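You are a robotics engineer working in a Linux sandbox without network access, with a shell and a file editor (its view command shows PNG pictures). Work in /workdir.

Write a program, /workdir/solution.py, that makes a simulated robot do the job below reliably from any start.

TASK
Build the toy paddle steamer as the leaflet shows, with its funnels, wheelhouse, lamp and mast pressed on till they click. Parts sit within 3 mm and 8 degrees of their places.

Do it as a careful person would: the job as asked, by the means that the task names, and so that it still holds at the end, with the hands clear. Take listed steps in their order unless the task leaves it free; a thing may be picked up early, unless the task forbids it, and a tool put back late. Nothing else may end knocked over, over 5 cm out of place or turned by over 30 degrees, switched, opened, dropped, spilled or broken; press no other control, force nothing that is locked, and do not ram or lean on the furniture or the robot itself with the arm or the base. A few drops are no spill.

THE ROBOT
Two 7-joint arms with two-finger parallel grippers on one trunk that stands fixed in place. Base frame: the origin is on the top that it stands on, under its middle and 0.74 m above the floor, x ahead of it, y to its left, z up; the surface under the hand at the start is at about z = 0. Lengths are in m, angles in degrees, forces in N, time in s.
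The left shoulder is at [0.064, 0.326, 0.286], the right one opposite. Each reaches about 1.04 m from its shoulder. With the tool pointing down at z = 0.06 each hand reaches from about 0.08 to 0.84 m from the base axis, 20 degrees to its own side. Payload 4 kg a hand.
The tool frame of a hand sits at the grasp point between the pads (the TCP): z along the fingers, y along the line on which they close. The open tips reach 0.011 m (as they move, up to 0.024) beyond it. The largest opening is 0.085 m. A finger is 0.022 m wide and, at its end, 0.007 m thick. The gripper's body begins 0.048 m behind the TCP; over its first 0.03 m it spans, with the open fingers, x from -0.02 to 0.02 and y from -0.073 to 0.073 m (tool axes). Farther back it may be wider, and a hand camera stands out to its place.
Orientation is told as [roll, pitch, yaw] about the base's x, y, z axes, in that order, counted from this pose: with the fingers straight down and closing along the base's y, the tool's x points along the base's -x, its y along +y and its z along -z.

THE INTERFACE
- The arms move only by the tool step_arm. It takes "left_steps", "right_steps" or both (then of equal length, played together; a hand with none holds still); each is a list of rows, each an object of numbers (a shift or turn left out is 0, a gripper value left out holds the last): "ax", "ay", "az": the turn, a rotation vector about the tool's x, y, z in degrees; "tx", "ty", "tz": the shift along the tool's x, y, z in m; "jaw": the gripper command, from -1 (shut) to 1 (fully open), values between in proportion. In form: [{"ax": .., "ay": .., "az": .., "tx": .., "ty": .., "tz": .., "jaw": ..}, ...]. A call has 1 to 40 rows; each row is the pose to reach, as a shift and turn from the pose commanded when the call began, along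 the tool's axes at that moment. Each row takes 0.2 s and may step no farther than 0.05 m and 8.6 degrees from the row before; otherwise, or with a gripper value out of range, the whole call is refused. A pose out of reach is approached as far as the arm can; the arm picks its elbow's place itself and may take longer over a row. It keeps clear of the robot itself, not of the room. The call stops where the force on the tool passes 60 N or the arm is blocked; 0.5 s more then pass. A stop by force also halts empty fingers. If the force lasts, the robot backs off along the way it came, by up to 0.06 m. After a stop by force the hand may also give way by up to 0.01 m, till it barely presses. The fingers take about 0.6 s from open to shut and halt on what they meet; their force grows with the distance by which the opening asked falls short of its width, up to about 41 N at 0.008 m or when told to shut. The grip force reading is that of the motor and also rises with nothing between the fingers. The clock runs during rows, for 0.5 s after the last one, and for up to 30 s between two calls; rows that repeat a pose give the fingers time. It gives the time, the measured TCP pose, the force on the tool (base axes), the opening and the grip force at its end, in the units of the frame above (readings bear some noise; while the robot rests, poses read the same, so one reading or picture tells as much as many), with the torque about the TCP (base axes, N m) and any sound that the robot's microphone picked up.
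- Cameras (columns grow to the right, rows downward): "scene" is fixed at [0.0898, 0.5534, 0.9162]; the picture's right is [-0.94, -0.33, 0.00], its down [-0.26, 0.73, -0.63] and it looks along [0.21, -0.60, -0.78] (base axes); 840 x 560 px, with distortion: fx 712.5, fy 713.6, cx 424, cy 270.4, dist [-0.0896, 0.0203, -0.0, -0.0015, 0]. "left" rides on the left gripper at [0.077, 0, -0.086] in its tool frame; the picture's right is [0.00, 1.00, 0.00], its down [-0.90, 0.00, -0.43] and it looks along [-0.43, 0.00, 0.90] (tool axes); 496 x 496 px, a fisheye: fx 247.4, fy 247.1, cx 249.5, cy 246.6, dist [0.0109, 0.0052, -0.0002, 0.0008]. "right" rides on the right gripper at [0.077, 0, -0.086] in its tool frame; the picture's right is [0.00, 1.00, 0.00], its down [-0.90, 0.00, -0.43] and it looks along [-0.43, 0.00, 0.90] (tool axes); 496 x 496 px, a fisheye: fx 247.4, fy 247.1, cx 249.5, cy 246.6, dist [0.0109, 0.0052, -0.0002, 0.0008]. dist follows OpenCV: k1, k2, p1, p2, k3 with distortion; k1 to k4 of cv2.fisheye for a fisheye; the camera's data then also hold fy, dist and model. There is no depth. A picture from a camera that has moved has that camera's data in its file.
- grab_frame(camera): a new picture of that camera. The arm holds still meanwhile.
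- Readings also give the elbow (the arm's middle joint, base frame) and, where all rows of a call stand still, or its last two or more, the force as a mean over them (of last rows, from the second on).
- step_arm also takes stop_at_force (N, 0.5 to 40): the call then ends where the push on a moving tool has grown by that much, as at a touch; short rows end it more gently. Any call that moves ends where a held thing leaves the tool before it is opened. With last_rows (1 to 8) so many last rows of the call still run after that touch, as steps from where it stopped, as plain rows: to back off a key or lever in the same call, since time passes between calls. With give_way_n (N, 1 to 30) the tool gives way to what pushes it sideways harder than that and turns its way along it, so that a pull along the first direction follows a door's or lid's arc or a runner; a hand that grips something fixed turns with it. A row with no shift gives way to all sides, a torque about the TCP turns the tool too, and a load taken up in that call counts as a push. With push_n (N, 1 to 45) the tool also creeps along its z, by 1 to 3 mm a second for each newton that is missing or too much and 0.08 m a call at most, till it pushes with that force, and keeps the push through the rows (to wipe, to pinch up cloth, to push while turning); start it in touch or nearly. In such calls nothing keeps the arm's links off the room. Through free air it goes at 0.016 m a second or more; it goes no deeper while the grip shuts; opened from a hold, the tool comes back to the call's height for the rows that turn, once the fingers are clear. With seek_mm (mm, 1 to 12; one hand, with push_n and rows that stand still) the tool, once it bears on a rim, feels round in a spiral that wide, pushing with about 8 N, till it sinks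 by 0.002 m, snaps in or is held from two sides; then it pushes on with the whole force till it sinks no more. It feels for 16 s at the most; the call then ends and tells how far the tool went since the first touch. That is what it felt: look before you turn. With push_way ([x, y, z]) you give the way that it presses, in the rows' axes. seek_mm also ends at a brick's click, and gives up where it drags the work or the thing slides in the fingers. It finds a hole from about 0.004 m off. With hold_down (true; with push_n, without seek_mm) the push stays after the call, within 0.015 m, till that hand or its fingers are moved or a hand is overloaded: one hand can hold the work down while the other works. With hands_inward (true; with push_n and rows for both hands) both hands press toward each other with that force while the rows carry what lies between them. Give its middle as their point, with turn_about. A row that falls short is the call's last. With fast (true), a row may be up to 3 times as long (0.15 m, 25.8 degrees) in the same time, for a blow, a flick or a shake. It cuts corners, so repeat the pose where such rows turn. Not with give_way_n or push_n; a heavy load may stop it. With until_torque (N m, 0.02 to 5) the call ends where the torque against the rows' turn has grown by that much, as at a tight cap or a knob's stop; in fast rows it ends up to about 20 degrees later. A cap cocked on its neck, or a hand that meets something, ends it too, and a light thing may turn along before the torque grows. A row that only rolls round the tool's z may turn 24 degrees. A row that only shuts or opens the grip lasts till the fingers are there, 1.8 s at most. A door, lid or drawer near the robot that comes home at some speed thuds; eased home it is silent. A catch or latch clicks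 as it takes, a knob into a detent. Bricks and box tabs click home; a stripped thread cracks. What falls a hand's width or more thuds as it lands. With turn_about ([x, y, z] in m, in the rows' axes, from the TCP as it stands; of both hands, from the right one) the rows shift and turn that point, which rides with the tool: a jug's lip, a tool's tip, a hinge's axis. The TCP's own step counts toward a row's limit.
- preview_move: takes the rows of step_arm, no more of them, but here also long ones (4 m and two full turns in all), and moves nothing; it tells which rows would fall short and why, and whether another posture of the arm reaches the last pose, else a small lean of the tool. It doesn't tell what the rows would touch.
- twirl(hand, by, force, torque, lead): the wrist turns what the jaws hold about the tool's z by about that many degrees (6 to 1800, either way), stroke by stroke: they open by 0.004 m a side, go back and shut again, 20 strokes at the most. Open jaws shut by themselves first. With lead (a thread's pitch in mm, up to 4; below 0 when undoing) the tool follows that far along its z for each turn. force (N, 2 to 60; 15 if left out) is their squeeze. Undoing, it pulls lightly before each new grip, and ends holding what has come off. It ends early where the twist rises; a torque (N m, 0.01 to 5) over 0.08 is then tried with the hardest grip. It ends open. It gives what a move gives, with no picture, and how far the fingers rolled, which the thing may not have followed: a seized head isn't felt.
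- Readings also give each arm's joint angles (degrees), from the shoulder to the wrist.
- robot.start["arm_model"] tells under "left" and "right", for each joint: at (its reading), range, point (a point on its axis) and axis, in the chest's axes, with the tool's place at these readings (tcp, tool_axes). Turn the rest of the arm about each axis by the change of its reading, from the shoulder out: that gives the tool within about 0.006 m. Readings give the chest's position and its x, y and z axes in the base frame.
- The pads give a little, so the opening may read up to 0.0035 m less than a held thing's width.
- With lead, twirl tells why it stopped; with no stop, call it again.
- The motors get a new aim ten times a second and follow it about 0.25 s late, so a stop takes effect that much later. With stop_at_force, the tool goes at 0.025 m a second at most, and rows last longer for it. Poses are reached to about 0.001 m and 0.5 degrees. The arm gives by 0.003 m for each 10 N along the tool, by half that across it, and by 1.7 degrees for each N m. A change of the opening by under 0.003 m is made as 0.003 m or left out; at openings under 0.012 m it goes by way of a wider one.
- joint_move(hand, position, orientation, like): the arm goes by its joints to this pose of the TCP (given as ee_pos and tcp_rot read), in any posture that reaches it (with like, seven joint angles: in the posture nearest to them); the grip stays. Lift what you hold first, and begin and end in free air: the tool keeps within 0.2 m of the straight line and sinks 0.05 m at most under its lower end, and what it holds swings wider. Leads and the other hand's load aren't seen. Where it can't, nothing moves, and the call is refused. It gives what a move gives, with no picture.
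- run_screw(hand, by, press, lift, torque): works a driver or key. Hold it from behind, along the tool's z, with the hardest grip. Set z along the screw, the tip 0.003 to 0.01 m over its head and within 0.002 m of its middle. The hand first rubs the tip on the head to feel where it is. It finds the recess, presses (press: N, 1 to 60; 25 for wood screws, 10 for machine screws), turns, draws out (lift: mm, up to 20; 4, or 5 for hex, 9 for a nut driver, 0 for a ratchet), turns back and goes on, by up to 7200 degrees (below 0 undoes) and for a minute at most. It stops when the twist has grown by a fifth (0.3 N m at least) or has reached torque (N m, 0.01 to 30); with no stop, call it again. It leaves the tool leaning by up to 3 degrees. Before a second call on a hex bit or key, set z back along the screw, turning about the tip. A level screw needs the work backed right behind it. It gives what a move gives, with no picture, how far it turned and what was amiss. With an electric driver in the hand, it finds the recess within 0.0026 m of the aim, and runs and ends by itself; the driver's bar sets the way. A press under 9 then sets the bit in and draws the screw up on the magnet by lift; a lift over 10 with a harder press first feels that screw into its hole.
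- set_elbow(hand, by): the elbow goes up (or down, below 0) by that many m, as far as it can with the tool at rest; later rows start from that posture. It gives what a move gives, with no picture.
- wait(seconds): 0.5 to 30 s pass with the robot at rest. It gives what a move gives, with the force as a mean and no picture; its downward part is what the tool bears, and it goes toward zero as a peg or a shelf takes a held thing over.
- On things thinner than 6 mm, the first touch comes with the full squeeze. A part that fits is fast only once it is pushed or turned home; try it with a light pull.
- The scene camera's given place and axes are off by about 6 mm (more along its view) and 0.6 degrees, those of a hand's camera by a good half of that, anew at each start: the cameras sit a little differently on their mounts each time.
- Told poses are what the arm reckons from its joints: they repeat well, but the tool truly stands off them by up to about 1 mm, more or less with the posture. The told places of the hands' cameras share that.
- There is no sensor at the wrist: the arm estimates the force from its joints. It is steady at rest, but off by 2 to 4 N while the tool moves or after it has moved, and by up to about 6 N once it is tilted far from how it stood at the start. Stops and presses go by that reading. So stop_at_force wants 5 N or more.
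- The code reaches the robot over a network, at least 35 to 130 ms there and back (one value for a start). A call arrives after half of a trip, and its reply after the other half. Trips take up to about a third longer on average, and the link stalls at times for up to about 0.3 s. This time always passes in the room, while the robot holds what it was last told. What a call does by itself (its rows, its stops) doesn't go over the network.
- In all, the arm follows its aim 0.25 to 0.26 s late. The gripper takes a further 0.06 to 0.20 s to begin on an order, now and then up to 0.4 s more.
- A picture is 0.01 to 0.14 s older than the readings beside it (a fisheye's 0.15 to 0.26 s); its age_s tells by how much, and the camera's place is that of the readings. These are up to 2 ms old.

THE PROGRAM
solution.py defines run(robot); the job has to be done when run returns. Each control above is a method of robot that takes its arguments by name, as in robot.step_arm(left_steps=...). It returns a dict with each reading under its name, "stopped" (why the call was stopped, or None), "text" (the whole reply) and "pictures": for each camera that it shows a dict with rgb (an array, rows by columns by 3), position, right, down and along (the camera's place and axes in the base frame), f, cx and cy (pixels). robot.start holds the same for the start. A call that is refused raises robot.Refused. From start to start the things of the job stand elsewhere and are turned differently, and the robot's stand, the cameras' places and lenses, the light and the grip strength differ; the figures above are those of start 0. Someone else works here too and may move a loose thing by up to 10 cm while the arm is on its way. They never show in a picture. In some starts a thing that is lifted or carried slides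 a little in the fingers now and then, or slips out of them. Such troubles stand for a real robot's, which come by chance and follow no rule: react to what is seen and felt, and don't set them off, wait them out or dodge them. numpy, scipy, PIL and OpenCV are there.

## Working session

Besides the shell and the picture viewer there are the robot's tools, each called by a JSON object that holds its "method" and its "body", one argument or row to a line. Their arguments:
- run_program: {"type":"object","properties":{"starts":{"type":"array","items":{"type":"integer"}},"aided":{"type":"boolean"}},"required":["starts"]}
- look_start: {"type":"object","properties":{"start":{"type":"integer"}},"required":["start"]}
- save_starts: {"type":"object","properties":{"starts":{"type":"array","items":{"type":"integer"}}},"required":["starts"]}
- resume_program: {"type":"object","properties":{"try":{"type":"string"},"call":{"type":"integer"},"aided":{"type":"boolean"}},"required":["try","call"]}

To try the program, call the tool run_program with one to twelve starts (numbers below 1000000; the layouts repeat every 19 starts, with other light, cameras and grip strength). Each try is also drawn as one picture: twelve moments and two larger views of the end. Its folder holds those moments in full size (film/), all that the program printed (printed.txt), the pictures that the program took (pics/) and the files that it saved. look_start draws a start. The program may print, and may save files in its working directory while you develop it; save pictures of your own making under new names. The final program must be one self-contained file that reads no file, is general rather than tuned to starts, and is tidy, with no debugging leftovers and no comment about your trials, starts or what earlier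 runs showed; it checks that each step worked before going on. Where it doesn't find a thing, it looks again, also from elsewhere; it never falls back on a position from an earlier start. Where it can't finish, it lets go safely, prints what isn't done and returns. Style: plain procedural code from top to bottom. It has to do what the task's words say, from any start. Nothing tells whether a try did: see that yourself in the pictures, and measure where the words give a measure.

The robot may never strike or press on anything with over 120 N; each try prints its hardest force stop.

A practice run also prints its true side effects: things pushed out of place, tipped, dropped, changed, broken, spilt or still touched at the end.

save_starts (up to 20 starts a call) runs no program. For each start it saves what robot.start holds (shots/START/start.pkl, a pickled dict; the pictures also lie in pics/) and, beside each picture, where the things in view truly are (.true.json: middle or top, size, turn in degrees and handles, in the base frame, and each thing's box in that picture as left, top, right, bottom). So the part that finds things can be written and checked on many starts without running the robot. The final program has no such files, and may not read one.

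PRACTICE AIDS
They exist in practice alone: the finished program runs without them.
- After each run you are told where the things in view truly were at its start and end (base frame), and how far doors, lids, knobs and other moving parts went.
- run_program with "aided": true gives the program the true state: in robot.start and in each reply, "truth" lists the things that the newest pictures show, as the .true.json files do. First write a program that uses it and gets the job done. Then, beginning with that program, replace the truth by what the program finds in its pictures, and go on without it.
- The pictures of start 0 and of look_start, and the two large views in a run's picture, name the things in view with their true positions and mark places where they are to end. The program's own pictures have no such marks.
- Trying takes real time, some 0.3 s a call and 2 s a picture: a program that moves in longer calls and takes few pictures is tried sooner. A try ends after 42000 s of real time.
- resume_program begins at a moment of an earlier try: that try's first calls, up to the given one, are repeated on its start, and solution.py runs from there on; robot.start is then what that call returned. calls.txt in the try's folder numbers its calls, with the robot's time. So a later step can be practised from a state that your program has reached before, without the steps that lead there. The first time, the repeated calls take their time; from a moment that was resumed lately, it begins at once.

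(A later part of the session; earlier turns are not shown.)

```bash
cd /workdir; cat src/70_planning* src/80_moving*
```

```text
# ---------------------------------------------------------------- room to move

def clearance(pose, opening, offsets, cloud, enough=12 * MM):
    """The gap between a hand and a cloud of points, for each offset of the hand along its own axes."""
    points, gaps = apply(inverse(pose), cloud), np.full(len(offsets), enough)
    lows, highs = hand_boxes(opening)
    below, above = offsets.min(0) - enough, offsets.max(0) + enough
    points = points[((points > lows.min(0) + below) & (points < highs.max(0) + above)).all(1)]
    for low, high in zip(lows, highs):
        near = points[((points > low + below) & (points < high + above)).all(1)]
        if len(near):
            near = near[::1 + len(near) // 600] - offsets[:, None]
            gaps = np.minimum(gaps, length(np.maximum(low - near, near - high).clip(0)).min(1))
    return gaps


def arm_balls(hand, pose, opening=OPEN, elbow=None):
    """Balls (middle and radius) that fill an arm from its finger tips to its shoulder."""
    _, usual_elbow, wrist = posture(hand, pose)
    pad = opening / 2 / MM
    half = [(0, pad + 5, 0, 25), (0, pad + 10, -40, 30), (0, 35, -75, 44), (0, 0, -120, 52), (-44, 0, -105, 30),
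            (80, 0, -98, 31), (53, 25, -158, 38)]
    balls = np.array([(x, side * y, z, radius) for x, y, z, radius in half for side in (1, -1)]) * MM
    joints = [apply(pose, -0.16 * Z), wrist, usual_elbow if elbow is None else elbow, shoulder_of(hand)]
    links = np.vstack([np.linspace(a, b, 10) for a, b in zip(joints, joints[1:])])
    return np.c_[np.vstack([apply(pose, balls[:, :3]), links]), np.r_[balls[:, 3], np.full(len(links), 0.05)]]


def apart(balls, others):
    return (length(balls[:, None, :3] - others[:, :3]) - balls[:, 3:] - others[:, 3]).min()


def parking(hand, last_joint, bearing):
    return from_polar(hand, (bearing * SIDE[hand], 0.35, 0.24, 0, 0, np.clip(-SIDE[hand] * last_joint, -120, 120)))


@lru_cache(maxsize=None)
def parked_arm(hand):
    return arm_balls(hand, parking(hand, 0, FAR_OUT))


def strain(hand, pose, room=12 * MM, leniency=0):
    """How awkward a tool pose is for an arm: infinitely, if it cannot take it and leave the other arm some room."""
    tilt = angle(pose[:3, 2], -Z)
    if tilt > 84 + 2 * leniency:
        return np.inf
    joints, _, wrist = posture(hand, pose)
    off_pole = length(np.linspace(shoulder_of(hand), wrist, 20)[:, :2]).min()
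    off_shoulder = length(np.maximum(wrist - shoulder_of(hand), [-1, -1, 0]))
    spare = leniency + np.array([150 - abs(joints[0]), min(143 - joints[3], 180 * (off_shoulder - 0.243)),
                                 joints[3] - 22, 115 - abs(joints[4]), joints[5] - 14, 114 - joints[5],
                                 160 - abs(joints[6]), 150 * (off_pole - 0.055)])
    if spare.min() > 0 and min(SIDE[hand] * wrist[1], SIDE[hand] * pose[1, 3]) < -0.12:
        spare = np.r_[spare, leniency + 300 * (apart(arm_balls(hand, pose), parked_arm(OTHER[hand])) - room)]
    if spare.min() < 0:
        return np.inf
    return (np.sum((1 - spare / 15).clip(0) ** 2) + 0.5 * (tilt / 45) ** 2 + 0.2 * (joints[6] / 160) ** 2
            + 4 * length(pose[:2, 3] - shoulder_of(hand)[:2]) ** 3 + 25 * min(0, SIDE[hand] * wrist[1]) ** 2)


# ---------------------------------------------------------------- choosing grasps

def holds(kind):
    """Where two pads can hold a part: middle, yaw of the closing line, width, half length and half height."""
    round_holds = {"funnel": (18, 23.6, 18), "funnel top": (6, 25.4, 6), "roof": (4.5, 39.4, 4.5),
                   "orange ring": (4.5, 27.4, 1.5), "white ring": (4.5, 27.4, 1.5), "barrel": (10, 20.4, 2.5),
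                   "lamp": (6.8, 15.8, 6.8), "mast": (41, 10, 17), "flag": (10, 13.6, 10)}
    if kind in round_holds:
        z, width, half = round_holds[kind]
        return [((0, 0, z), yaw, width, 0, half) for yaw in ((0, 18, -18, 180, 162, 198) if kind == "flag" else (0,))]
    return [(middle, yaw + about, *sizes) for about in (0, 180) for middle, yaw, *sizes in {
        "axle": [((0, 51, 13), 0, 18, 11, 11)],
        "main deck": [((x, 0, DECK / 2), 0, 58, 11, DECK / 2) for x in (-55, 10, 46, 56)],
        "saloon": [((x, 0, SALOON / 2), 0, 46, 11, SALOON / 2) for x in (0, 20, 40)],
        "upper deck": [((x, 0, UPPER / 2), 0, 54, 11, UPPER / 2) for x in (-50, -25, 0, 25, 50)],
        "wheelhouse": [((0, 0, 13), 0, 34, 11, 13), ((0, 0, 13), 90, 30, 13, 13)],
        "lifeboat": [((0, 0, 6.5), 0, 49.6, 1.3, 6.5), ((0, 0, 6.5), 90, 22, 11, 6.5)]}[kind]]


@lru_cache(maxsize=None)
def grasps(kind):
    """Tool poses in a part's frame. Each has offsets across its pads, and what a poor hold costs at each."""
    shape, found = shape_of(kind), []
    for middle, yaw, width, half_length, half_height in holds(kind):
        patch = np.array([(x * half_length, 0, z * half_height)
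                          for x in np.linspace(-0.8, 0.8, 5) for z in np.linspace(-0.95, 0.95, 20)])
        depths = np.arange(2 - half_height / 2, half_height + 5, max(0.5, half_height / 9))
        offsets = np.array([(x, 0, depth) for x in np.arange(-15, 15.1, 1.5) for depth in depths])
        for tilt in np.arange(0, 1 if kind == "axle" else 360, 7.5):
            x, _, z = (apply(inverse(turn(Y, tilt) @ DOWN), patch) - offsets[:, None]).transpose(2, 0, 1)
            touch = (-z / 3).clip(0, 1) * ((11 - abs(x)) / 2).clip(0, 1) * (z > -24)
            held = 2 * half_height * touch.mean(1) + 1e-9
            costs = (6 / held + 0.03 * abs(np.sum(touch * x, 1)) / (touch.sum(1) + 1e-9)
                     + 0.05 * (-z.min(1) - 16).clip(0) + 0.015 * abs(middle[0]))
            pose = (shift(np.multiply(middle, MM)) @ turn(Z, yaw) @ turn(Y, tilt) @ DOWN
                    @ shift(0, 0, -tip_reach(width * MM)))
            sound = costs < costs.min() + 2
            found.append({"pose": pose, "width": width * MM, "offsets": offsets[sound] * MM, "costs": costs[sound]})
    least = min(grasp["costs"].min() for grasp in found)
    return [dict(grasp, costs=grasp["costs"] - least) for grasp in found]


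def site_of(cell, thing, poses):
    """What surrounds a part at these poses: its level, and all else as a cloud of points, overhangs walled in."""
    shape, others = shape_of(thing["kind"]), [other for other in cell["things"] if other is not thing]
    centre, level = apply(poses[0], shape["middle"]), apply(poses[0], shape["corners"])[:, 2].min()
    walls = [apply(shift(-drop * MM * Z) @ other["pose"], shape_of("upper deck")["points"])
             for other in others if other["kind"] == "upper deck" for drop in (12, 24)]
    cloud = np.vstack([cloud_of(others + [cell["board"]])] + walls)
    aside, radius = length((cloud - centre)[:, :2]), shape["radius"] + 30 * MM
    return {"poses": poses, "centre": centre, "level": level, "radius": radius,
            "cloud": cloud[(aside < 0.35) & ((aside > radius) | (cloud[:, 2] > level + MM))]}


def crowding(cell, site, pose, width, offsets, play):
    """What it costs to have the fingers here, opened by some play on each side, for each offset of the hand."""
    corners = apply(pose, hand_points(width, 1.0)[None] + offsets[:, None])
    near = length((corners - site["centre"])[..., :2]) < site["radius"]
    under = (corners[..., 2] - np.maximum(floor_under(cell, corners, 2 * MM), site["level"] * near)).min(1) / MM
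    costs, free = np.full(len(offsets), np.inf), under > 0.7
    if free.any():
        around = clearance(pose, width + 2 * play, offsets[free], site["cloud"]) / MM
        costs[free] = np.where(around > 0.5, 0.6 / under[free] ** 2 + 2 / (around + 1e-9) - 1 / 6, np.inf)
    return costs


def best_ends(cell, site, grasp, ranked, plays, budget):
    """For each offset of a grasp, the cheapest of the ranked tool poses at a site: its cost, pose and play."""
    costs, choices = np.full(len(grasp["offsets"]), np.inf), {}
    for awkward, pose in ranked:
        if awkward > budget:
            break
        for play in plays:
            here = (awkward + crowding(cell, site, pose, grasp["width"], grasp["offsets"], play)
                    + 100 * (plays[0] - play))
            choices.update({i: (pose, play) for i in np.flatnonzero(here < costs)})
            costs = np.minimum(costs, here)
    return costs, choices


def plan_move(cell, thing, goals, budget):
    """The best way to take a part and set it at one of the goal poses, or None."""
    kind = thing["kind"]
    sites = site_of(cell, thing, [thing["pose"] @ same for same in symmetries(kind)]), site_of(cell, thing, goals)
    options, best = [], None
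    for hand in HANDS:
        for grasp in grasps(kind):
            picks, places = ([(strain(hand, pose, room * MM) + 2 * failed_at(cell, hand, pose), pose)
                              for pose in site["poses"] @ grasp["pose"]] for site, room in zip(sites, (12, 55)))
            picks = [(cost + reluctance(cell, hand, pose), pose) for cost, pose in picks if cost < budget]
            ends = [sorted(ranked, key=lambda entry: entry[0]) for ranked in (picks, places)]
            if picks:
                options.append((grasp["costs"].min() + ends[0][0][0] + ends[1][0][0], hand, grasp, ends))
    for least, hand, grasp, ends in sorted(options, key=lambda option: option[0]):
        if least > budget:
            break
        (pick_costs, picks), (place_costs, places) = (
            best_ends(cell, site, grasp, ranked, plays, ranked[0][0] + budget - least)
            for site, ranked, plays in zip(sites, ends, ((6 * MM, RELEASE), (RELEASE,))))
        costs = grasp["costs"] + pick_costs + place_costs
        own_gaps = clearance(grasp["pose"], grasp["width"] + 4 * MM, grasp["offsets"], shape_of(kind)["cloud"], MM)
        costs[own_gaps < MM] = np.inf
        i = costs.argmin()
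        if costs[i] < budget:
            budget, offset = 0.85 * costs[i] - 0.05, shift(grasp["offsets"][i])
            best = {"cost": costs[i], "hand": hand, "width": grasp["width"], "play": picks[i][1],
                    "pick": picks[i][0] @ offset, "place": places[i][0] @ offset}
    return best


def failed_at(cell, hand, pose):
    """About how often a hand has failed at a pose like this one."""
    failures = [gap(pose, failed) for which, failed in cell["failures"] if which == hand]
    return sum(max(0, 1 - degrees / 50) for metres, degrees in failures if metres < 0.04)


def reluctance(cell, hand, pose):
    """Rather stay with the way that a hand is already poised than change it."""
    distance, turned = gap(pose_of(cell, hand), pose)
    return 0.5 if distance > 0.12 else min(turned / 60, 0.5)


def free_spot(cell, thing, obstacles, attitudes_there):
    """A place on the board with room round it for a hand and for a part in one of these attitudes."""
    grid = np.array(list(product(range(-BOARD[0], BOARD[0], 10), range(-BOARD[1], BOARD[1], 10), [BOARD[2]]))) * MM
    spots, cloud = apply(cell["board"]["pose"], grid), shape_of(thing["kind"])["cloud"]
    gaps = cv2.distanceTransform((height_map(obstacles, 0) == 0).astype(np.uint8), cv2.DIST_L2, 5) * MAP_STEP
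    rooms = []
    for attitude in attitudes_there:
        points = spots[:, None] + apply(attitude, cloud[::1 + len(cloud) // 150])
        to_edge = np.multiply(BOARD[:2], MM) - abs(apply(inverse(cell["board"]["pose"]), points)[..., :2])
        rooms.append(np.minimum(gaps[map_cells(points)], to_edge.min(2)).min(1))
    merit = np.max(rooms, 0).clip(None, 70 * MM) - 0.05 * length(spots - centre_of(thing))
    return spots[np.argmax(merit - 0.2 * abs(spots[:, 0] - 0.36) - (np.max(rooms, 0) < 8 * MM))]


def handy_lies(cell, thing):
    """Poses at a free spot from which a part is easy to fit: upright ones, and ones with its top to the far arm."""
    kind, shape = thing["kind"], shape_of(thing["kind"])
    obstacles = without(cell, thing)["things"] + [{"kind": "axle", "pose": place_of(cell, 1)}]
    upright = [turn(Z, yaw) @ shift(-shape["middle"]) for yaw in range(0, attitudes(kind)[0][1], 30)]
    spot = free_spot(cell, thing, obstacles, upright)
    bearing = heading(shoulder_of("right" if spot[1] > 0 else "left") - spot)
    lying = [turn(Z, bearing + aside - heading(attitude[:3, 2])) @ attitude @ shift(-shape["middle"])
             for attitude, _, _ in attitudes(kind) if abs(attitude[2, 2]) < 0.5 for aside in (-15, 0, 15)]
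    heights = height_map(obstacles, 6 * MM)
    groups = [[rest(cell, kind, shift(spot) @ attitude) for attitude in group] for group in (upright, lying)]
    groups = [[pose @ same for pose in group if not heights[map_cells(apply(pose, shape["cloud"]))].any()
               for same in symmetries(kind)] for group in groups]
    return [group for group in groups if group]


def best_release(cell, thing, goals):
    """The tool pose that sets a held part at one of the goal poses most easily, and its cost."""
    hand, site = thing["hand"], site_of(cell, thing, goals)
    poses = [goal @ inverse(thing["pose"]) @ pose_of(cell, hand) for goal in goals]
    costs = [strain(hand, pose, 50 * MM, 3) + 6 * failed_at(cell, hand, pose)
             + min(crowding(cell, site, pose, thing["width"], np.zeros((1, 3)), RELEASE)[0],
                   15 + crowding(cell, site, shift(3 * MM * Z) @ pose, thing["width"], np.zeros((1, 3)), 0)[0])
             for pose in poses]
    return poses[np.argmin(costs)], min(costs)


# ---------------------------------------------------------------- moving and looking

def tool_at(hand, x, y, z, yaw, tilt=0):
    """A tool pose given for the left hand, and mirrored for the right one."""
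    return shift(x, y * SIDE[hand], z) @ turn(Z, yaw * SIDE[hand]) @ turn(Y, -tilt) @ DOWN


def width_of(cell, hand):
    return cell["reading"][hand + "_gripper_width"]


def last_joint_of(cell, hand):
    return cell["reading"][hand + "_joint angles"][6]


def held_by(cell, hand):
    return [thing for thing in cell["things"] if thing.get("hand") == hand]


def command(cell, control, **arguments):
    """Call the robot and keep its reply; what a hand holds has moved along with it. False if the call is refused."""
    try:
        reading = getattr(cell["robot"], control)(**arguments)
    except cell["robot"].Refused:
        return False
    for hand in HANDS:
        for thing in held_by(cell, hand):
            thing["pose"] = tool_pose(reading, hand) @ inverse(pose_of(cell, hand)) @ thing["pose"]
    cell["reading"] = reading
    cell["clicked"] |= any(sound in str(reading.get("heard")) for sound in ("snap", "click"))
    return True


def move(cell, hand, corners, step=45 * MM, opening=None, **options):
    """Take the tool through poses along straight lines. True if it got to the last one unhindered."""
    poses = []
    for a, b in zip([cell["aims"][hand]] + corners, corners):
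        count = int(np.max(np.divide(gap(a, b), (step, 8)))) + 1
        poses += [blend(a, b, (i + 1) / count) for i in range(count)]
    jaw = {} if opening is None else {"jaw": float(np.clip(2 * opening / OPEN - 1, -1, 1))}
    rows = []
    for pose in inverse(cell["aims"][hand]) @ poses[:40]:
        numbers = np.r_[pose[:3, 3], np.degrees(rotation_between(np.eye(4), pose))].tolist()
        rows.append(dict(zip(("tx", "ty", "tz", "ax", "ay", "az"), numbers), **jaw))
    if not command(cell, "step_arm", **{hand + "_steps": rows}, **options):
        return False
    distance, turned = gap(pose_of(cell, hand), poses[len(rows) - 1])
    arrived = not cell["reading"]["stopped"] and distance < 4 * MM and turned < 2
    cell["aims"][hand] = blend(poses[len(rows) - 1], pose_of(cell, hand), 0.3 if arrived else 1)
    if len(poses) > 40 and not cell["reading"]["stopped"] and distance < 30 * MM:
        return move(cell, hand, poses[40:], step, opening, **options)
    return arrived


def set_fingers(cell, hand, opening):
    move(cell, hand, [cell["aims"][hand]], opening=opening)


def rise(cell, hand, height, **options):
    return move(cell, hand, [shift(height * Z) @ pose_of(cell, hand)], **options)


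def swing(hand, here, last_joint, goal):
    """Poses that take a hand round its shoulder to a goal."""
    start, end = polar_of(hand, here, last_joint), polar_of(hand, goal, posture(hand, goal)[0][6])
    count = int(max(gap(here, goal)[0] / 0.03, (length(end[3:] - start[3:]) + abs(end[0] - start[0]) / 2) / 7)) + 2
    return [from_polar(hand, polar) for polar in np.linspace(start, end, count)]


def eased(hand, pose, last_joint):
    """A pose, leant and rolled about its TCP as far as the wrist's range requires."""
    for _ in range(4):
        joints, elbow, wrist = posture(hand, pose)
        lean = unit(np.cross(pose[:3, 2], wrist - elbow)) * np.radians(0.7 * max(0, joints[5] - 114))
        roll = last_joint + wrap(joints[6] - last_joint)
        pose = nudge(np.r_[0 * Z, lean], pose[:3, 3]) @ pose @ turn(Z, SIDE[hand] * (np.clip(roll, -166, 166) - roll))
    return pose


def route(cell, hand, goal):
    """A swing to a goal, raised as far as the things in its way and the elbow's range require."""
    here, held = pose_of(cell, hand), held_by(cell, hand)
    poses = swing(hand, here, last_joint_of(cell, hand), goal)
    openings = [thing["width"] for thing in held] or [0.02, OPEN]
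    body = np.vstack([hand_points(opening, 12 * MM) for opening in openings] + [apply(inverse(here), cloud_of(held))])
    heights = height_map([thing for thing in cell["things"]
                          if not among(thing, held) and thing["kind"] not in ("arm base", "trunk")], 16 * MM)
    needed, leeway = [], 12 * MM + sum(0.45 * shape_of(thing["kind"])["radius"] for thing in held)
    for pose in poses:
        points, wrist = apply(pose, body), apply(pose, -WRIST * Z) - shoulder_of(hand)
        folded = np.sqrt(FOLDED ** 2 - length(wrist[:2]) ** 2) - wrist[2] if length(wrist) < FOLDED else 0
        needed.append(pose[2, 3] + max(folded, *(heights[map_cells(points)].clip(30 * MM) + leeway - points[:, 2])))
    needed = np.max([needed, needed[1:] + [0], [0] + needed[:-1]], 0)
    arch = np.minimum(np.maximum.accumulate(needed), np.maximum.accumulate(needed[::-1])[::-1])
    rolls = np.linspace(last_joint_of(cell, hand), posture(hand, goal)[0][6], len(poses))
    return [eased(hand, shift((height - pose[2, 3]) * Z) @ pose, roll) for height, pose, roll in zip(arch, poses, rolls)]


def arm_of(cell, hand):
    return arm_balls(hand, pose_of(cell, hand), width_of(cell, hand), np.array(cell["reading"][hand + "_elbow"]))


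def sweep(cell, hand, poses):
    """Balls that fill the room which an arm, and what it holds, needs to pass through some poses."""
    back = inverse(pose_of(cell, hand))
    return np.vstack([arm_balls(hand, pose) for pose in poses]
                     + [np.r_[apply(pose @ back, centre_of(thing)), shape_of(thing["kind"])["radius"]]
                        for pose in poses for thing in held_by(cell, hand)])


def room_along(cell, hand, poses):
    return apart(sweep(cell, hand, poses), arm_of(cell, OTHER[hand]))


def straighten(cell, hand, pose):
    """Go by the joints to a pose in free air, if the arm is far from the plain elbow-up posture for it."""
    joints = posture(hand, pose)[0]
    if abs(joints - cell["reading"][hand + "_joint angles"]).max() > 45:
        orientation = Rotation.from_matrix((pose @ DOWN)[:3, :3]).as_euler("xyz", degrees=True)
        if command(cell, "joint_move", hand=hand, position=pose[:3, 3].tolist(), orientation=orientation.tolist(),
                   like=joints.tolist()):
            cell["aims"][hand] = pose_of(cell, hand)


def raise_elbow(cell, hand):
    """The elbow drifts aside as the arm moves. Bring it back over the line from shoulder to wrist."""
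    way = posture(hand, pose_of(cell, hand))[1] - cell["reading"][hand + "_elbow"]
    if way[2] > 15 * MM:
        command(cell, "set_elbow", hand=hand, by=float(way[2]))


def park(cell, hand, bearing=ASIDE):
    """Swing an arm out to its side. If the arms are entangled, that one goes first which has more room to."""
    def way_out(which, to):
        return route(cell, which, parking(which, last_joint_of(cell, which), to))

    if room_along(cell, hand, way_out(hand, bearing)) < BETWEEN_ARMS:
        first = max(HANDS, key=lambda which: room_along(cell, which, way_out(which, FAR_OUT)[1:]))
        arrived = move(cell, first, way_out(first, FAR_OUT))
        if first == hand:
            return arrived
    return move(cell, hand, way_out(hand, bearing))


def travel(cell, hand, goal, opening=None):
    """Take a hand over everything to a goal, with the other arm out of its way. True if it arrived."""
    raise_elbow(cell, hand)
    poses = route(cell, hand, goal)
    poses += [poses[-1], goal]
    for bearing in (ASIDE, FAR_OUT):
        if room_along(cell, hand, poses + [shift(-50 * MM * Z) @ goal]) < BETWEEN_ARMS:
            park(cell, OTHER[hand], bearing)
            raise_elbow(cell, OTHER[hand])
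    return room_along(cell, hand, poses) > 5 * MM and move(cell, hand, poses, opening=opening)


def start_afresh(cell, hand, pose):
    """After a move to a pose has fallen short: remember that, clear the way and untwist the arm."""
    cell["failures"].append((hand, pose))
    park(cell, OTHER[hand], FAR_OUT)
    if not held_by(cell, hand) and park(cell, hand):
        straighten(cell, hand, pose_of(cell, hand))


def look(cell, hand):
    command(cell, "wait", seconds=0.5)
    picture = cell["robot"].grab_frame(camera=hand)["pictures"][hand]
    return view_of(picture, hand, cell["reading"])


def vantage_points(cell, hand, points, other_arm):
    """Poses from which a free hand can look at some points, each with how good its view is."""
    middle, (lens, mount) = points.mean(0), cell["lenses"][hand]
    heights, body = height_map(cell["things"], 20 * MM), hand_points(OPEN, 20 * MM)
    poses = [pose_of(cell, hand)]
    for bearing, distance, slope, tilt, roll in np.random.default_rng(0).uniform(
            (0, 0.15, 10, 10, 0), (360, 0.32, 55, 70, 360), (2500, 5)):
        poses.append(shift(middle) @ turn(Z, bearing) @ shift(turn(Y, slope)[:3, 0] * -distance) @ turn(Y, -tilt)
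                     @ DOWN @ turn(Z, roll) @ shift(-mount[:3, 3]))
    found = []
    for pose in poses:
        awkward = strain(hand, pose)
        if awkward > 2.2 or apart(arm_balls(hand, pose), other_arm) < BETWEEN_ARMS + 5 * MM:
            continue
        filled = apply(pose, body)
        if np.min(filled[:, 2] - heights[map_cells(filled)]) > 25 * MM:
            hands = {hand: (pose, OPEN), OTHER[hand]: (pose_of(cell, OTHER[hand]), width_of(cell, OTHER[hand]))}
            seen = in_sight(dict(lens, hands=hands), pose @ mount, points, cell["things"]).mean()
            worth = seen / max(length((pose @ mount)[:3, 3] - middle), 0.17) * (1 - 0.1 * awkward)
            way = abs(posture(hand, pose)[0] - cell["reading"][hand + "_joint angles"]).max()
            found.append((worth * (1.2 if pose is poses[0] else 1 - way / 600), pose))
    return found


def look_across(cell, hand, points, eyes):
    """Look at points with a free hand, from another side than these eyes did. The other arm keeps room to work."""
    middle, lens = points.mean(0), cell["lenses"][hand][1][:3, 3]
    other_arm = np.vstack([arm_of(cell, OTHER[hand]) + [0, 0, height, 0] for height in (-0.06, -0.03, 0, 0.04)])

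    def merit(vantage):
        sight = unit(apply(vantage[1], lens) - middle)
        return vantage[0] * min([length(np.cross(sight, unit(eye - middle))) for eye in eyes] + [0.8])

    for _, pose in sorted(vantage_points(cell, hand, points, other_arm), key=merit, reverse=True):
        last_joint, way_in = posture(hand, pose)[0][6], route(cell, hand, pose) + [pose]
        way_out = swing(hand, pose, last_joint, parking(hand, last_joint, FAR_OUT))
        if gap(pose, pose_of(cell, hand))[0] < MM and width_of(cell, hand) > OPEN - 5 * MM:
            break
        if min(room_along(cell, hand, way_in), apart(sweep(cell, hand, way_out), other_arm)) > BETWEEN_ARMS:
            if not move(cell, hand, way_in, opening=OPEN) and apart(arm_of(cell, hand), other_arm) < BETWEEN_ARMS:
                park(cell, hand, FAR_OUT)
            break
    return look(cell, hand)
```

```bash
cd /workdir; cat src/85_tracking*
```

```text
# ---------------------------------------------------------------- the boat

# The leaflet's steps: the part, the step whose part carries it (0 is the hull), its place on that part (x and z),
# how far it goes down over its peg (all in mm), and whether it clicks.
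STACK = HULL_TOP + DECK + SALOON + UPPER
STEPS = (("hull", None, 0, 0, 0, False),
         ("axle", 0, 0, 32.3, 10, False),
         ("main deck", 0, 0, HULL_TOP, 60, False),
         ("saloon", 0, 0, HULL_TOP + DECK, 50, False),
         ("upper deck", 0, 0, STACK - UPPER, 24, False),
         ("funnel", 0, -POST, STACK, 16, True),
         ("funnel", 0, POST, STACK, 16, True),
         ("funnel top", 5, 0, 36, 9, False),
         ("funnel top", 6, 0, 36, 9, False),
         ("wheelhouse", 4, 56, UPPER, 7, True),
         ("roof", 9, 0.4, 26, 18, False),
         ("lifeboat", 4, -56, UPPER, 9, False),
         ("lamp", 9, 0, 35, 9, True),
         ("orange ring", 2, -92, DECK, 22, False),
         ("white ring", 2, -92, DECK + 8.7, 13, False),
         ("barrel", 2, 98, DECK, 10, False),
         ("mast", 2, 131, DECK, 12, True),
         ("flag", 16, 0, 59.5, 23, False))


def place_of(cell, step):
    _, carrier, x, z, _, _ = STEPS[step]
    pose = cell["boat"][carrier]["pose"] @ shift(x * MM, 0, z * MM)
    if STEPS[carrier][0] in ROUND:
        pose[:3, :3] = cell["boat"][0]["pose"][:3, :3]
    return pose


def goals_of(cell, step):
    return [place_of(cell, step) @ same for same in symmetries(STEPS[step][0])]


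def in_place(cell, thing, step, proud=0.0):
    """Whether all of a part is close to its place, or at most so much higher."""
    place, corners = nearest_twin(thing["kind"], place_of(cell, step), thing["pose"]), shape_of(thing["kind"])["corners"]
    place = shift(np.clip(thing["pose"][2, 3] - place[2, 3], 0, proud) * Z) @ place
    return (length(apply(place, corners) - apply(thing["pose"], corners)).max() < 2.8 * MM
            and gap(place, thing["pose"])[1] < 7)


def rides_on(step, carrier):
    return step == carrier or (step > 0 and rides_on(STEPS[step][1], carrier))


def boat_freedoms(cell):
    """The whole boat may have slid on the board, and each part, with all that it carries, has a little play."""
    boat, freedoms = cell["boat"], []
    for step, thing in sorted(boat.items()):
        riders = [boat[other] for other in boat if rides_on(other, step)]
        if step:
            thing["pose"] = frame(*thing["pose"][:3, :3].T, place_of(cell, step)[:3, 3])
        slide, spin = (0.3, 0.7) if step else (3, 1.5)
        freedoms.append(freedom(riders, thing["pose"], (slide, slide, 0), (0, 0, spin)))
    return freedoms


def track_boat(cell, views):
    """Fit the boat to pictures. If its edges don't match, it has been pushed: try from where its top deck shows."""
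    parts, top = list(cell["boat"].values()), cell["boat"][max({0, 2, 4} & set(cell["boat"]))]
    began, top_pose = [thing["pose"] for thing in parts], top["pose"]

    def match(pose):
        for thing, was in zip(parts, began):
            thing["pose"] = pose @ inverse(top_pose) @ was
        fit(cell, views, boat_freedoms(cell), (8, 5, 3, 2))
        return sum(thing["matched"] for thing in parts) / (sum(thing["shown"] for thing in parts) + 60)

    unmoved = match(top_pose)
    if unmoved < 0.5:
        level = dict(without(cell, *parts), relief=np.full(MAP_SIZE, top_pose[2, 3]))
        poses = [rest(level, top["kind"], guess)
                 for guess in guesses(level, views, top["kind"], around(top_pose[:3, 3], 0.28))
                 if gap(guess, top_pose)[1] < 60]
        best = max(poses + [top_pose @ shift(x * MM, 0, 0) for x in (-24, -16, -8, 8, 16, 24)], key=match)
        if match(best) < max(0.45, unmoved + 0.1):
            match(top_pose)


def in_the_way(cell, step):
    """The other loose parts that lie where a step's part has to go."""
    kind = STEPS[step][0]
    points = cloud_of([{"kind": kind, "pose": place_of(cell, step)}])
    return [thing for thing in loose_parts(cell) if thing["kind"] != kind
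            and (height_map([thing], 4 * MM)[map_cells(points)] > points[:, 2] - 2 * MM).any()]


def add_to_boat(cell, thing, step):
    place = place_of(cell, step)
    skew = rotation_between(place, nearest_twin(thing["kind"], thing["pose"], place))[2]
    thing.update(pose=place @ turn(Z, np.degrees(skew)), views=[])
    cell["boat"][step] = thing


# ---------------------------------------------------------------- keeping track of the parts

SURVEY = ((0.54, 0.34, 0.26, 30, 0), (0.36, 0.3, 0.22, 30, 0), (0.25, 0.22, 0.2, 0, -15))
OVER_BOARD = ((0.33, 0.05, 0.19, 0, 0), (0.32, 0.08, 0.19, 90, 10), (0.33, 0.05, 0.19, 180, 0))
EASIEST_FIRST = ("main deck", "saloon", "upper deck", "axle", "funnel", "lifeboat", "orange ring", "wheelhouse",
                 "white ring", "roof", "lamp", "flag", "barrel", "funnel top", "mast")


def convincing(thing):
    return thing["score"] > (0.4 if thing["kind"] in ("hull", "mast") else 0.5)


def loose_parts(cell, kinds=EASIEST_FIRST):
    return [thing for thing in cell["things"]
            if thing["kind"] in kinds and "hand" not in thing and not among(thing, cell["boat"].values())]


def without(cell, *things):
    return dict(cell, things=[other for other in cell["things"] if not among(other, things)])


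def forget(cell, thing):
    cell.update(without(cell, thing))


def around(point, radius):
    return np.array([point[:2] - radius, point[:2] + radius])


def look_over_table(cell, aside):
    """Pictures of the whole table, taken from the survey's stops or some way aside from them."""
    views = []
    for hand, stop in product(HANDS, SURVEY + OVER_BOARD):
        travel(cell, hand, shift(aside) @ tool_at(hand, *stop), OPEN)
        views.append(look(cell, hand))
        cell["lenses"][hand] = dict(views[-1], rgb=None), inverse(pose_of(cell, hand)) @ views[-1]["told"]
    return views


def find_missing(cell, views):
    """Search for each part whose place is not known: on the board and the table, then on top of the other things."""
    for kind in EASIEST_FIRST:
        for _ in range(sum(row[0] == kind for row in STEPS) - sum(thing["kind"] == kind for thing in cell["things"])):
            found = [search(cell, views, kind)]
            if found[0]["score"] < 0.8:
                parts = [thing for thing in cell["things"] if "halo" not in thing]
                found.append(search(dict(cell, relief=height_map(parts, 0)), views, kind))
                found += [try_pose(cell, views, kind, place_of(cell, step)) for step, row in enumerate(STEPS)
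                          if row[0] == kind and row[1] in cell["boat"] and step not in cell["boat"]]
            thing = max(found, key=SCORE)
            if convincing(thing):
                cell["things"].append(thing)


def survey(cell, aside):
    """Look over the table, calibrate the cameras on the three big parts, and find the rest. False without a hull."""
    for hand in HANDS:
        straighten(cell, hand, tool_at(hand, *SURVEY[0]))
    views = look_over_table(cell, aside)
    central = views[3:6] + views[9:]
    balance_colours(cell, views[1:6] + views[7:])
    cell["board"] = find_board(cell, views)
    big = [search(cell, central, "hull")]
    if not convincing(big[0]):
        return False
    cell["slack"] = 0.45
    fit(cell, views, [resting_freedom(cell, big[0], 5)], (16, 12, 8, 5, 3, 2), calibrate=True)
    cell["things"].append(big[0])
    cell["boat"][0] = big[0]
    for kind in EASIEST_FIRST[:2]:
        big += filter(convincing, [search(cell, central, kind)])
    fit(cell, views, [resting_freedom(cell, thing, 5) for thing in big], calibrate=True)
    cell["things"] += big[1:]
    cell["board"] = find_board(cell, views)
    for view in views:
        view["maps"].clear()
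    cell["things"].append(find_leaflet(cell, views))
    find_missing(cell, views)
    return True


def survey_again(cell, aside):
    """Check on the boat and on every loose part, and search for those that are missing or have moved."""
    views = look_over_table(cell, aside)
    track_boat(cell, views)
    for thing in loose_parts(cell):
        found = try_pose(without(cell, thing), views, thing["kind"], thing["pose"])
        if found["score"] > 0.8:
            thing.update(found)
        else:
            forget(cell, thing)
    find_missing(cell, views)


def look_closely(cell, thing, view):
    """Correct a loose part's pose from a close picture. Forget the part if it is not there or anywhere near."""
    kind, others, radius = thing["kind"], without(cell, thing), shape_of(thing["kind"])["radius"]
    views = [view] + thing["views"][:3]
    found = max(try_pose(others, views, kind, thing["pose"]),
                search(others, views, kind, around(centre_of(thing), radius + 20 * MM)), key=SCORE)
    fit(others, [view], [freedom([found], shift(centre_of(found)), (3, 3, 0), (0, 0, 3))], (6, 3, 2))
    there, found["score"] = presence(others, [view], found) > 0.4, resemblance(others, [view], found)
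    if not there or found["score"] < 0.85:
        moved = search(others, [view], kind, around(centre_of(thing), radius + 0.13))
        if convincing(moved) and moved["score"] > found["score"] + 0.15 * there:
            there, found = True, moved
    if there:
        thing.update(found)
    else:
        forget(cell, thing)
    return there


def check_neighbours(cell, thing, view):
    """Someone may have moved the parts that lay round this one."""
    for other in loose_parts(without(cell, thing)):
        points = apply(other["pose"], shape_of(other["kind"])["skin"][::10])
        if (length(centre_of(other) - centre_of(thing)) < 0.16
                and in_sight(view, camera_of(cell, view), points, without(cell, other)["things"]).mean() > 0.7):
            found = try_pose(without(cell, other), [view], other["kind"], other["pose"])
            if presence(without(cell, other), [view], found) < 0.25:
                moved = search(without(cell, other), [view], other["kind"], around(centre_of(other), 0.16))
                if convincing(moved):
                    other.update(moved)
```

```bash
cd /workdir; cat src/90_building*
```

```text
# ---------------------------------------------------------------- taking a part and setting it down

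def holding(cell, thing):
    return "hand" in thing and abs(width_of(cell, thing["hand"]) - thing["width"]) < 6 * MM


def plan_step(cell, thing, step):
    """How to take a part: for its place on the boat if that can be done well, else to lay it handier first."""
    choices = [(goals_of(cell, step), True)] if thing["kind"] == STEPS[step][0] else []
    choices += [(goals, False) for goals in handy_lies(cell, thing) if thing.get("laid", 0) < 3]
    for budget, (goals, direct) in product((7.5, 18), choices):
        plan = plan_move(cell, thing, goals, budget)
        if plan:
            return dict(plan, direct=direct)
    return None


def hover_over(cell, thing, step):
    """Bring a hand over a part till a close picture bears the plan out. Gives that plan, or None."""
    plan = plan_step(cell, thing, step)
    if not plan:
        hand = "left" if centre_of(thing)[1] > 0 else "right"
        park(cell, OTHER[hand])
        view = look_across(cell, hand, cloud_of([thing])[::20], [])
        plan = plan_step(cell, thing, step) if look_closely(cell, thing, view) else None
    for _ in range(5):
        if not plan:
            forget(cell, thing)
            break
        hand, pick = plan["hand"], plan["pick"]
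        height = cloud_of([thing])[:, 2].max() - pick[2, 3] + 45 * MM
        if not travel(cell, hand, shift(height * Z) @ pick, plan["width"] + 2 * plan["play"]):
            start_afresh(cell, hand, pick)
            break
        view = look(cell, hand)
        if not look_closely(cell, thing, view):
            break
        check_neighbours(cell, thing, view)
        plan = plan_step(cell, thing, step)
        if plan and plan["hand"] == hand and np.all(np.less(gap(plan["pick"], pick), (10 * MM, 20))):
            return dict(plan, height=height)
    return None


def take(cell, thing, plan):
    """Go down to a part, grip it and lift it a little. True if it is in the hand."""
    hand, pick, opening = plan["hand"], plan["pick"], plan["width"] + 2 * plan["play"]
    move(cell, hand, [shift((plan["height"] - 10 * MM) * Z) @ pick] * 2, opening=opening)
    move(cell, hand, [pick], 5 * MM, stop_at_force=8)
    if gap(pose_of(cell, hand), pick)[0] < 2.5 * MM:
        set_fingers(cell, hand, plan["width"] - 10 * MM)
        thing.update(hand=hand, width=plan["width"], pick=pick)
        if holding(cell, thing):
            rise(cell, hand, 25 * MM, step=10 * MM)
            return holding(cell, thing)
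        del thing["hand"]
    cell["failures"].append((hand, pick))
    thing["views"] = []
    set_fingers(cell, hand, opening)
    rise(cell, hand, plan["height"])
    return False


def let_go(cell, thing):
    hand = thing.pop("hand")
    thing["views"] = []
    set_fingers(cell, hand, max(thing["width"], width_of(cell, hand)) + 2 * RELEASE)
    rise(cell, hand, 50 * MM, step=15 * MM)


def find_in_fingers(cell, thing, views, pads):
    """Try the ways that a held part may have slid or swung between the pads, the slighter ones first."""
    others, tries = without(cell, thing), []
    for tilts in ((0, -14, 14), (-28, 28, -42, 42)):
        for x, z, tilt in product((0, -6, 6), (0, -6, 6), tilts):
            twist = np.array([x * MM, 0, z * MM, 0, np.radians(tilt), 0])
            slid = dict(thing, pose=motion(pads, twist) @ thing["pose"])
            fit(others, views, [freedom([slid], pads, (3, 1, 3), (1, 5, 3))], (8, 5, 3, 2))
            slid["score"] = presence(others, views, slid)
            unlikely = min(0.12, np.divide(gap(slid["pose"], thing["pose"]), (0.08, 200)).sum())
            tries.append((slid["score"] - unlikely, slid))
        best = max(tries, key=itemgetter(0))[1]
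        if best["score"] > 0.4:
            break
    thing.update(best)


def measure_in_hand(cell, thing, landmarks, sides):
    """Find how a held part sits in the fingers, and where the boat is, from both hands. False if it does not show."""
    hand, skin = thing["hand"], shape_of(thing["kind"])["skin"]
    views = [look(cell, hand)]
    points = np.vstack([apply(thing["pose"], skin[::len(skin) // 40]), landmarks])
    for _ in range(sides):
        views.append(look_across(cell, OTHER[hand], points, [view["told"][:3, 3] for view in views]))
    if not holding(cell, thing):
        return False
    pads = pose_of(cell, hand) @ shift(0, 0, tip_reach(thing["width"]) - 5 * MM)
    find_in_fingers(cell, thing, views, pads)
    track_boat(cell, views)
    fit(cell, views, boat_freedoms(cell) + [freedom([thing], pads, (2, 0.7, 2), (0.7, 3, 2))], (3, 2, 2))
    return thing["score"] > 0.25


def set_down(cell, thing):
    """Lay a held part on a free spot of the board, or else back where it was taken."""
    hand = thing["hand"]
    releases = [best_release(cell, thing, goals) for goals in handy_lies(cell, thing)]
    for pose in [pose for pose, cost in releases if cost < 14] + [thing["pick"]]:
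        if holding(cell, thing) and travel(cell, hand, shift(20 * MM * Z) @ pose):
            move(cell, hand, [shift(4 * MM * Z) @ pose, shift(MM * Z) @ pose, shift(-2 * MM * Z) @ pose], 3 * MM,
                 stop_at_force=6)
            break
    let_go(cell, thing)
    thing.update(pose=settle(cell, thing["kind"], thing["pose"]), laid=thing.get("laid", 0) + 1)


# ---------------------------------------------------------------- putting a part on the boat

def line_up(cell, thing, step, sides):
    """Hold a part just over its peg, measure both in the same pictures, and give the tool pose that seats it."""
    hand, kind, depth = thing["hand"], thing["kind"], STEPS[step][4]
    above = shift(((depth + 7) * MM + 0.08 * shape_of(kind)["radius"]) * Z)
    seated = None
    for _ in range(5):
        if seated is None:
            seated, cost = best_release(cell, thing, goals_of(cell, step))
            if cost == np.inf or not holding(cell, thing):
                break
            if not travel(cell, hand, above @ seated):
                if holding(cell, thing):
                    start_afresh(cell, hand, seated)
                seated = None
                continue
        if not measure_in_hand(cell, thing, apply(place_of(cell, step), circle(20, depth, sides=12) * MM), sides):
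            break
        goal = nearest_twin(kind, place_of(cell, step), thing["pose"])
        seated, cost = best_release(cell, thing, [goal])
        if cost == np.inf:
            seated = None
        elif np.all(np.less(gap(above @ goal, thing["pose"]), (4 * MM, 3))):
            return seated
        else:
            move(cell, hand, [above @ seated])
    return None


def lower_onto_peg(cell, hand, seated, depth):
    """Let a held part down gently, and more firmly if it sticks on its peg. Gives how many mm short it stopped."""
    def down(heights, step, force):
        move(cell, hand, [shift(height * MM * Z) @ seated for height in heights], step * MM, stop_at_force=force)
        return (pose_of(cell, hand)[2, 3] - seated[2, 3]) / MM

    short = down((depth + 5, depth - 4), 2, 7)
    if short < depth - 2:
        short = down((3, 1, -1), 4, 7)
    return down((1, -1), 3, 12) if 2.5 < short < depth - 2 else short


def push_of(cell, hand):
    return cell["reading"][hand + "_wrist_force"][2]


def press(cell, hand):
    """Push straight down, a little harder at a time, till there is a click. Then take the push off."""
    for _ in range(32):
        if not cell["clicked"] and push_of(cell, hand) < 47:
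            move(cell, hand, [shift(-1.5 * MM * Z) @ cell["aims"][hand]], MM)
    for _ in range(4):
        command(cell, "wait", seconds=0.5)
        if push_of(cell, hand) < 8:
            break
        move(cell, hand, [shift(0.25 * MM * push_of(cell, hand) * Z) @ cell["aims"][hand]])
    cell["aims"][hand] = pose_of(cell, hand)
    return cell["clicked"]


def poise_fingertips(cell, thing, poses, back):
    """Shut a hand and bring it to the handiest of these poses at a part, but some way back. Gives hand and pose."""
    site = site_of(cell, thing, [thing["pose"]])
    hand, pose = min(product(HANDS, poses), key=lambda choice: strain(*choice) + 6 * failed_at(cell, *choice)
                     + min(9, crowding(cell, site, choice[1], 0, np.zeros((1, 3)), 0)[0]))
    if travel(cell, hand, shift(back) @ pose, 0):
        return hand, pose
    start_afresh(cell, hand, pose)
    return None, None


def press_with_fingertips(cell, thing):
    """Press a part that stands on its peg home with the shut fingers."""
    top = apply(thing["pose"], shape_of(thing["kind"])["corners"][:, 2].max() * Z)
    poses = [shift(top + tip_reach(0) * Z) @ turn(Z, yaw) @ DOWN for yaw in range(0, 360, 30)]
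    hand, pose = poise_fingertips(cell, thing, poses, 12 * MM * Z)
    if hand:
        cell["clicked"] = False
        move(cell, hand, [shift(-2 * MM * Z) @ pose], 2 * MM, stop_at_force=7)
        thing.update(clicked=press(cell, hand), pressed=thing.get("pressed", 0) + 1)
        rise(cell, hand, 30 * MM)


def true_up(cell, hand, step):
    """The decks can swivel a little on their posts. Steer one back onto the hull's middle line by a part on it."""
    for _ in range(3):
        fit(cell, [look(cell, either) for either in HANDS], boat_freedoms(cell))
        hull = cell["boat"][0]["pose"]
        aside = (inverse(hull) @ place_of(cell, step))[1, 3]
        if not 0.8 * MM < abs(aside) < 5 * MM:
            break
        move(cell, hand, [shift(-aside * hull[:3, 1]) @ cell["aims"][hand]], MM)


def inspect(cell, thing, step, views):
    """Measure where a part sits that was let go over its peg. False if it does not show there."""
    track_boat(cell, views)
    place, others = nearest_twin(thing["kind"], place_of(cell, step), thing["pose"]), without(cell, thing)
    tries = [dict(thing, pose=pose, views=views) for pose in (place, thing["pose"])]
    for found, bonus in zip(tries, (0.05, 0)):
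        fit(others, views, boat_freedoms(cell) + [freedom([found], found["pose"], 2, (1.5, 1.5, 5))])
        found["score"] = presence(others, views, found) + bonus
    thing.update(max(tries, key=SCORE))
    return thing["score"] > 0.35


def fit_part(cell, thing, step):
    """Put a held part over its peg, press it if it clicks, let go and look. It stays in the hand if it won't go on."""
    hand, (_, _, _, _, depth, clicks) = thing["hand"], STEPS[step]
    for attempt, (x, y) in enumerate(((0, 0), (0, 0), (0.9, 0.5), (-0.9, 0.5), (0, -1))):
        seated = line_up(cell, thing, step, 2 if attempt else 1)
        if seated is None:
            return
        cell["clicked"] = False
        short = lower_onto_peg(cell, hand, shift(x * MM, y * MM, 0) @ seated, depth)
        if not holding(cell, thing):
            return
        if short < 2.5 or (short < depth - 3.5 and (attempt > 1 or shape_of(thing["kind"])["radius"] < 0.05)):
            thing["clicked"] = clicks and press(cell, hand)
            if thing["kind"] in ("lamp", "mast", "flag"):
                true_up(cell, hand, step)
            let_go(cell, thing)
            if not inspect(cell, thing, step, [look(cell, either) for either in HANDS]) and not thing["clicked"]:
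                forget(cell, thing)
            return
        rise(cell, hand, (depth + 6 - short) * MM, step=6 * MM)


def do_step(cell, step):
    """Get a step's part into its place, whatever happens to it on the way. True if it is there."""
    kind, _, _, _, depth, clicks = STEPS[step]
    cell["failures"], surveys, puzzled = [], 0, False
    for _ in range(16):
        thing = min(loose_parts(cell, [kind]), key=lambda thing: gap(thing["pose"], place_of(cell, step))[0],
                    default=None)
        if puzzled or not thing:
            surveys, puzzled = surveys + 1, False
            if surveys > 4:
                break
            survey_again(cell, 0.03 * turn(Z, 100 * surveys)[:3, 0] + 0.01 * Z)
        elif thing.get("clicked") or (in_place(cell, thing, step) and (not clicks or thing.get("pressed"))):
            add_to_boat(cell, thing, step)
            return True
        elif clicks and in_place(cell, thing, step, (depth - 3) * MM):
            press_with_fingertips(cell, thing)
        else:
            thing = (in_the_way(cell, step) + [thing])[0]
            plan = hover_over(cell, thing, step)
            if plan and take(cell, thing, plan) and plan["direct"]:
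                fit_part(cell, thing, step)
                puzzled = holding(cell, thing)
            if holding(cell, thing):
                set_down(cell, thing)
            elif "hand" in thing:
                let_go(cell, thing)
                forget(cell, thing)
    return False


def axle_offset(cell):
    """Look at the wheels from two sides. Gives how far the axle has slid along its slot."""
    axle, views, fits = cell["boat"][1], [], []
    for hand in HANDS:
        views.append(look_across(cell, hand, cloud_of([axle])[::40], [view["told"][:3, 3] for view in views]))
    track_boat(cell, views)
    for guess in (-3, 0, 3):
        freedoms = boat_freedoms(cell)
        axle["pose"] = axle["pose"] @ shift(0, guess * MM, 0)
        fit(cell, views, freedoms + [freedom([axle], axle["pose"], (0, 3, 0), 0)])
        fits.append((axle["matched"], (inverse(place_of(cell, 1)) @ axle["pose"])[1, 3]))
    return max(fits)[1]


def centre_axle(cell):
    """Pressing on the boat can shift the axle. Push it back by the face of a wheel. True if it is in the middle."""
    cell["failures"], aside = [], axle_offset(cell)
    for _ in range(4):
        if abs(aside) < 1.3 * MM:
            break
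        outward = np.sign(aside) * place_of(cell, 1)[:3, 1]
        face = place_of(cell, 1)[:3, 3] + (WHEEL_FACE + 11) * MM * outward + (tip_reach(0) - 5 * MM) * Z
        poses = [shift(face) @ turn(Z, heading(outward) + yaw) @ DOWN for yaw in (0, 180)]
        hand, pose = poise_fingertips(cell, cell["boat"][1], poses, 14 * MM * outward)
        if hand:
            move(cell, hand, [pose], 2 * MM, stop_at_force=8)
            move(cell, hand, [shift(8 * MM * outward) @ pose])
            rise(cell, hand, 60 * MM, step=15 * MM)
        aside = axle_offset(cell)
    return abs(aside) < 2.5 * MM


def new_cell(robot):
    fixtures = [{"kind": "arm base", "pose": shift(shoulder_of(hand) * [1, 1, 0]), "halo": 8 * MM} for hand in HANDS]
    return {"robot": robot, "reading": robot.start, "board": None, "boat": {}, "failures": [], "clicked": False,
            "things": fixtures + [{"kind": "trunk", "pose": np.eye(4), "halo": 8 * MM}],
            "aims": {hand: tool_pose(robot.start, hand) for hand in HANDS},
            "greys": {}, "lenses": {}, "mounts": {hand: np.eye(4) for hand in HANDS}, "slack": 4}


def run(robot):
    cell = new_cell(robot)
    if survey(cell, 0 * Z) or survey(cell, 0.03 * (Z - X)):
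        for step in range(len(cell["boat"]), len(STEPS)):
            if not do_step(cell, step):
                break
    faults = [kind + " not fitted" for step, (kind, *_) in enumerate(STEPS) if step not in cell["boat"]]
    faults += [thing["kind"] + " did not click" for step, thing in cell["boat"].items()
               if STEPS[step][5] and not thing.get("clicked")]
    if 1 in cell["boat"] and not centre_axle(cell):
        faults.append("axle not centred")
    for hand in HANDS:
        park(cell, hand)
    print("Not done: " + ", ".join(faults) if faults else "The steamer is built.")
```

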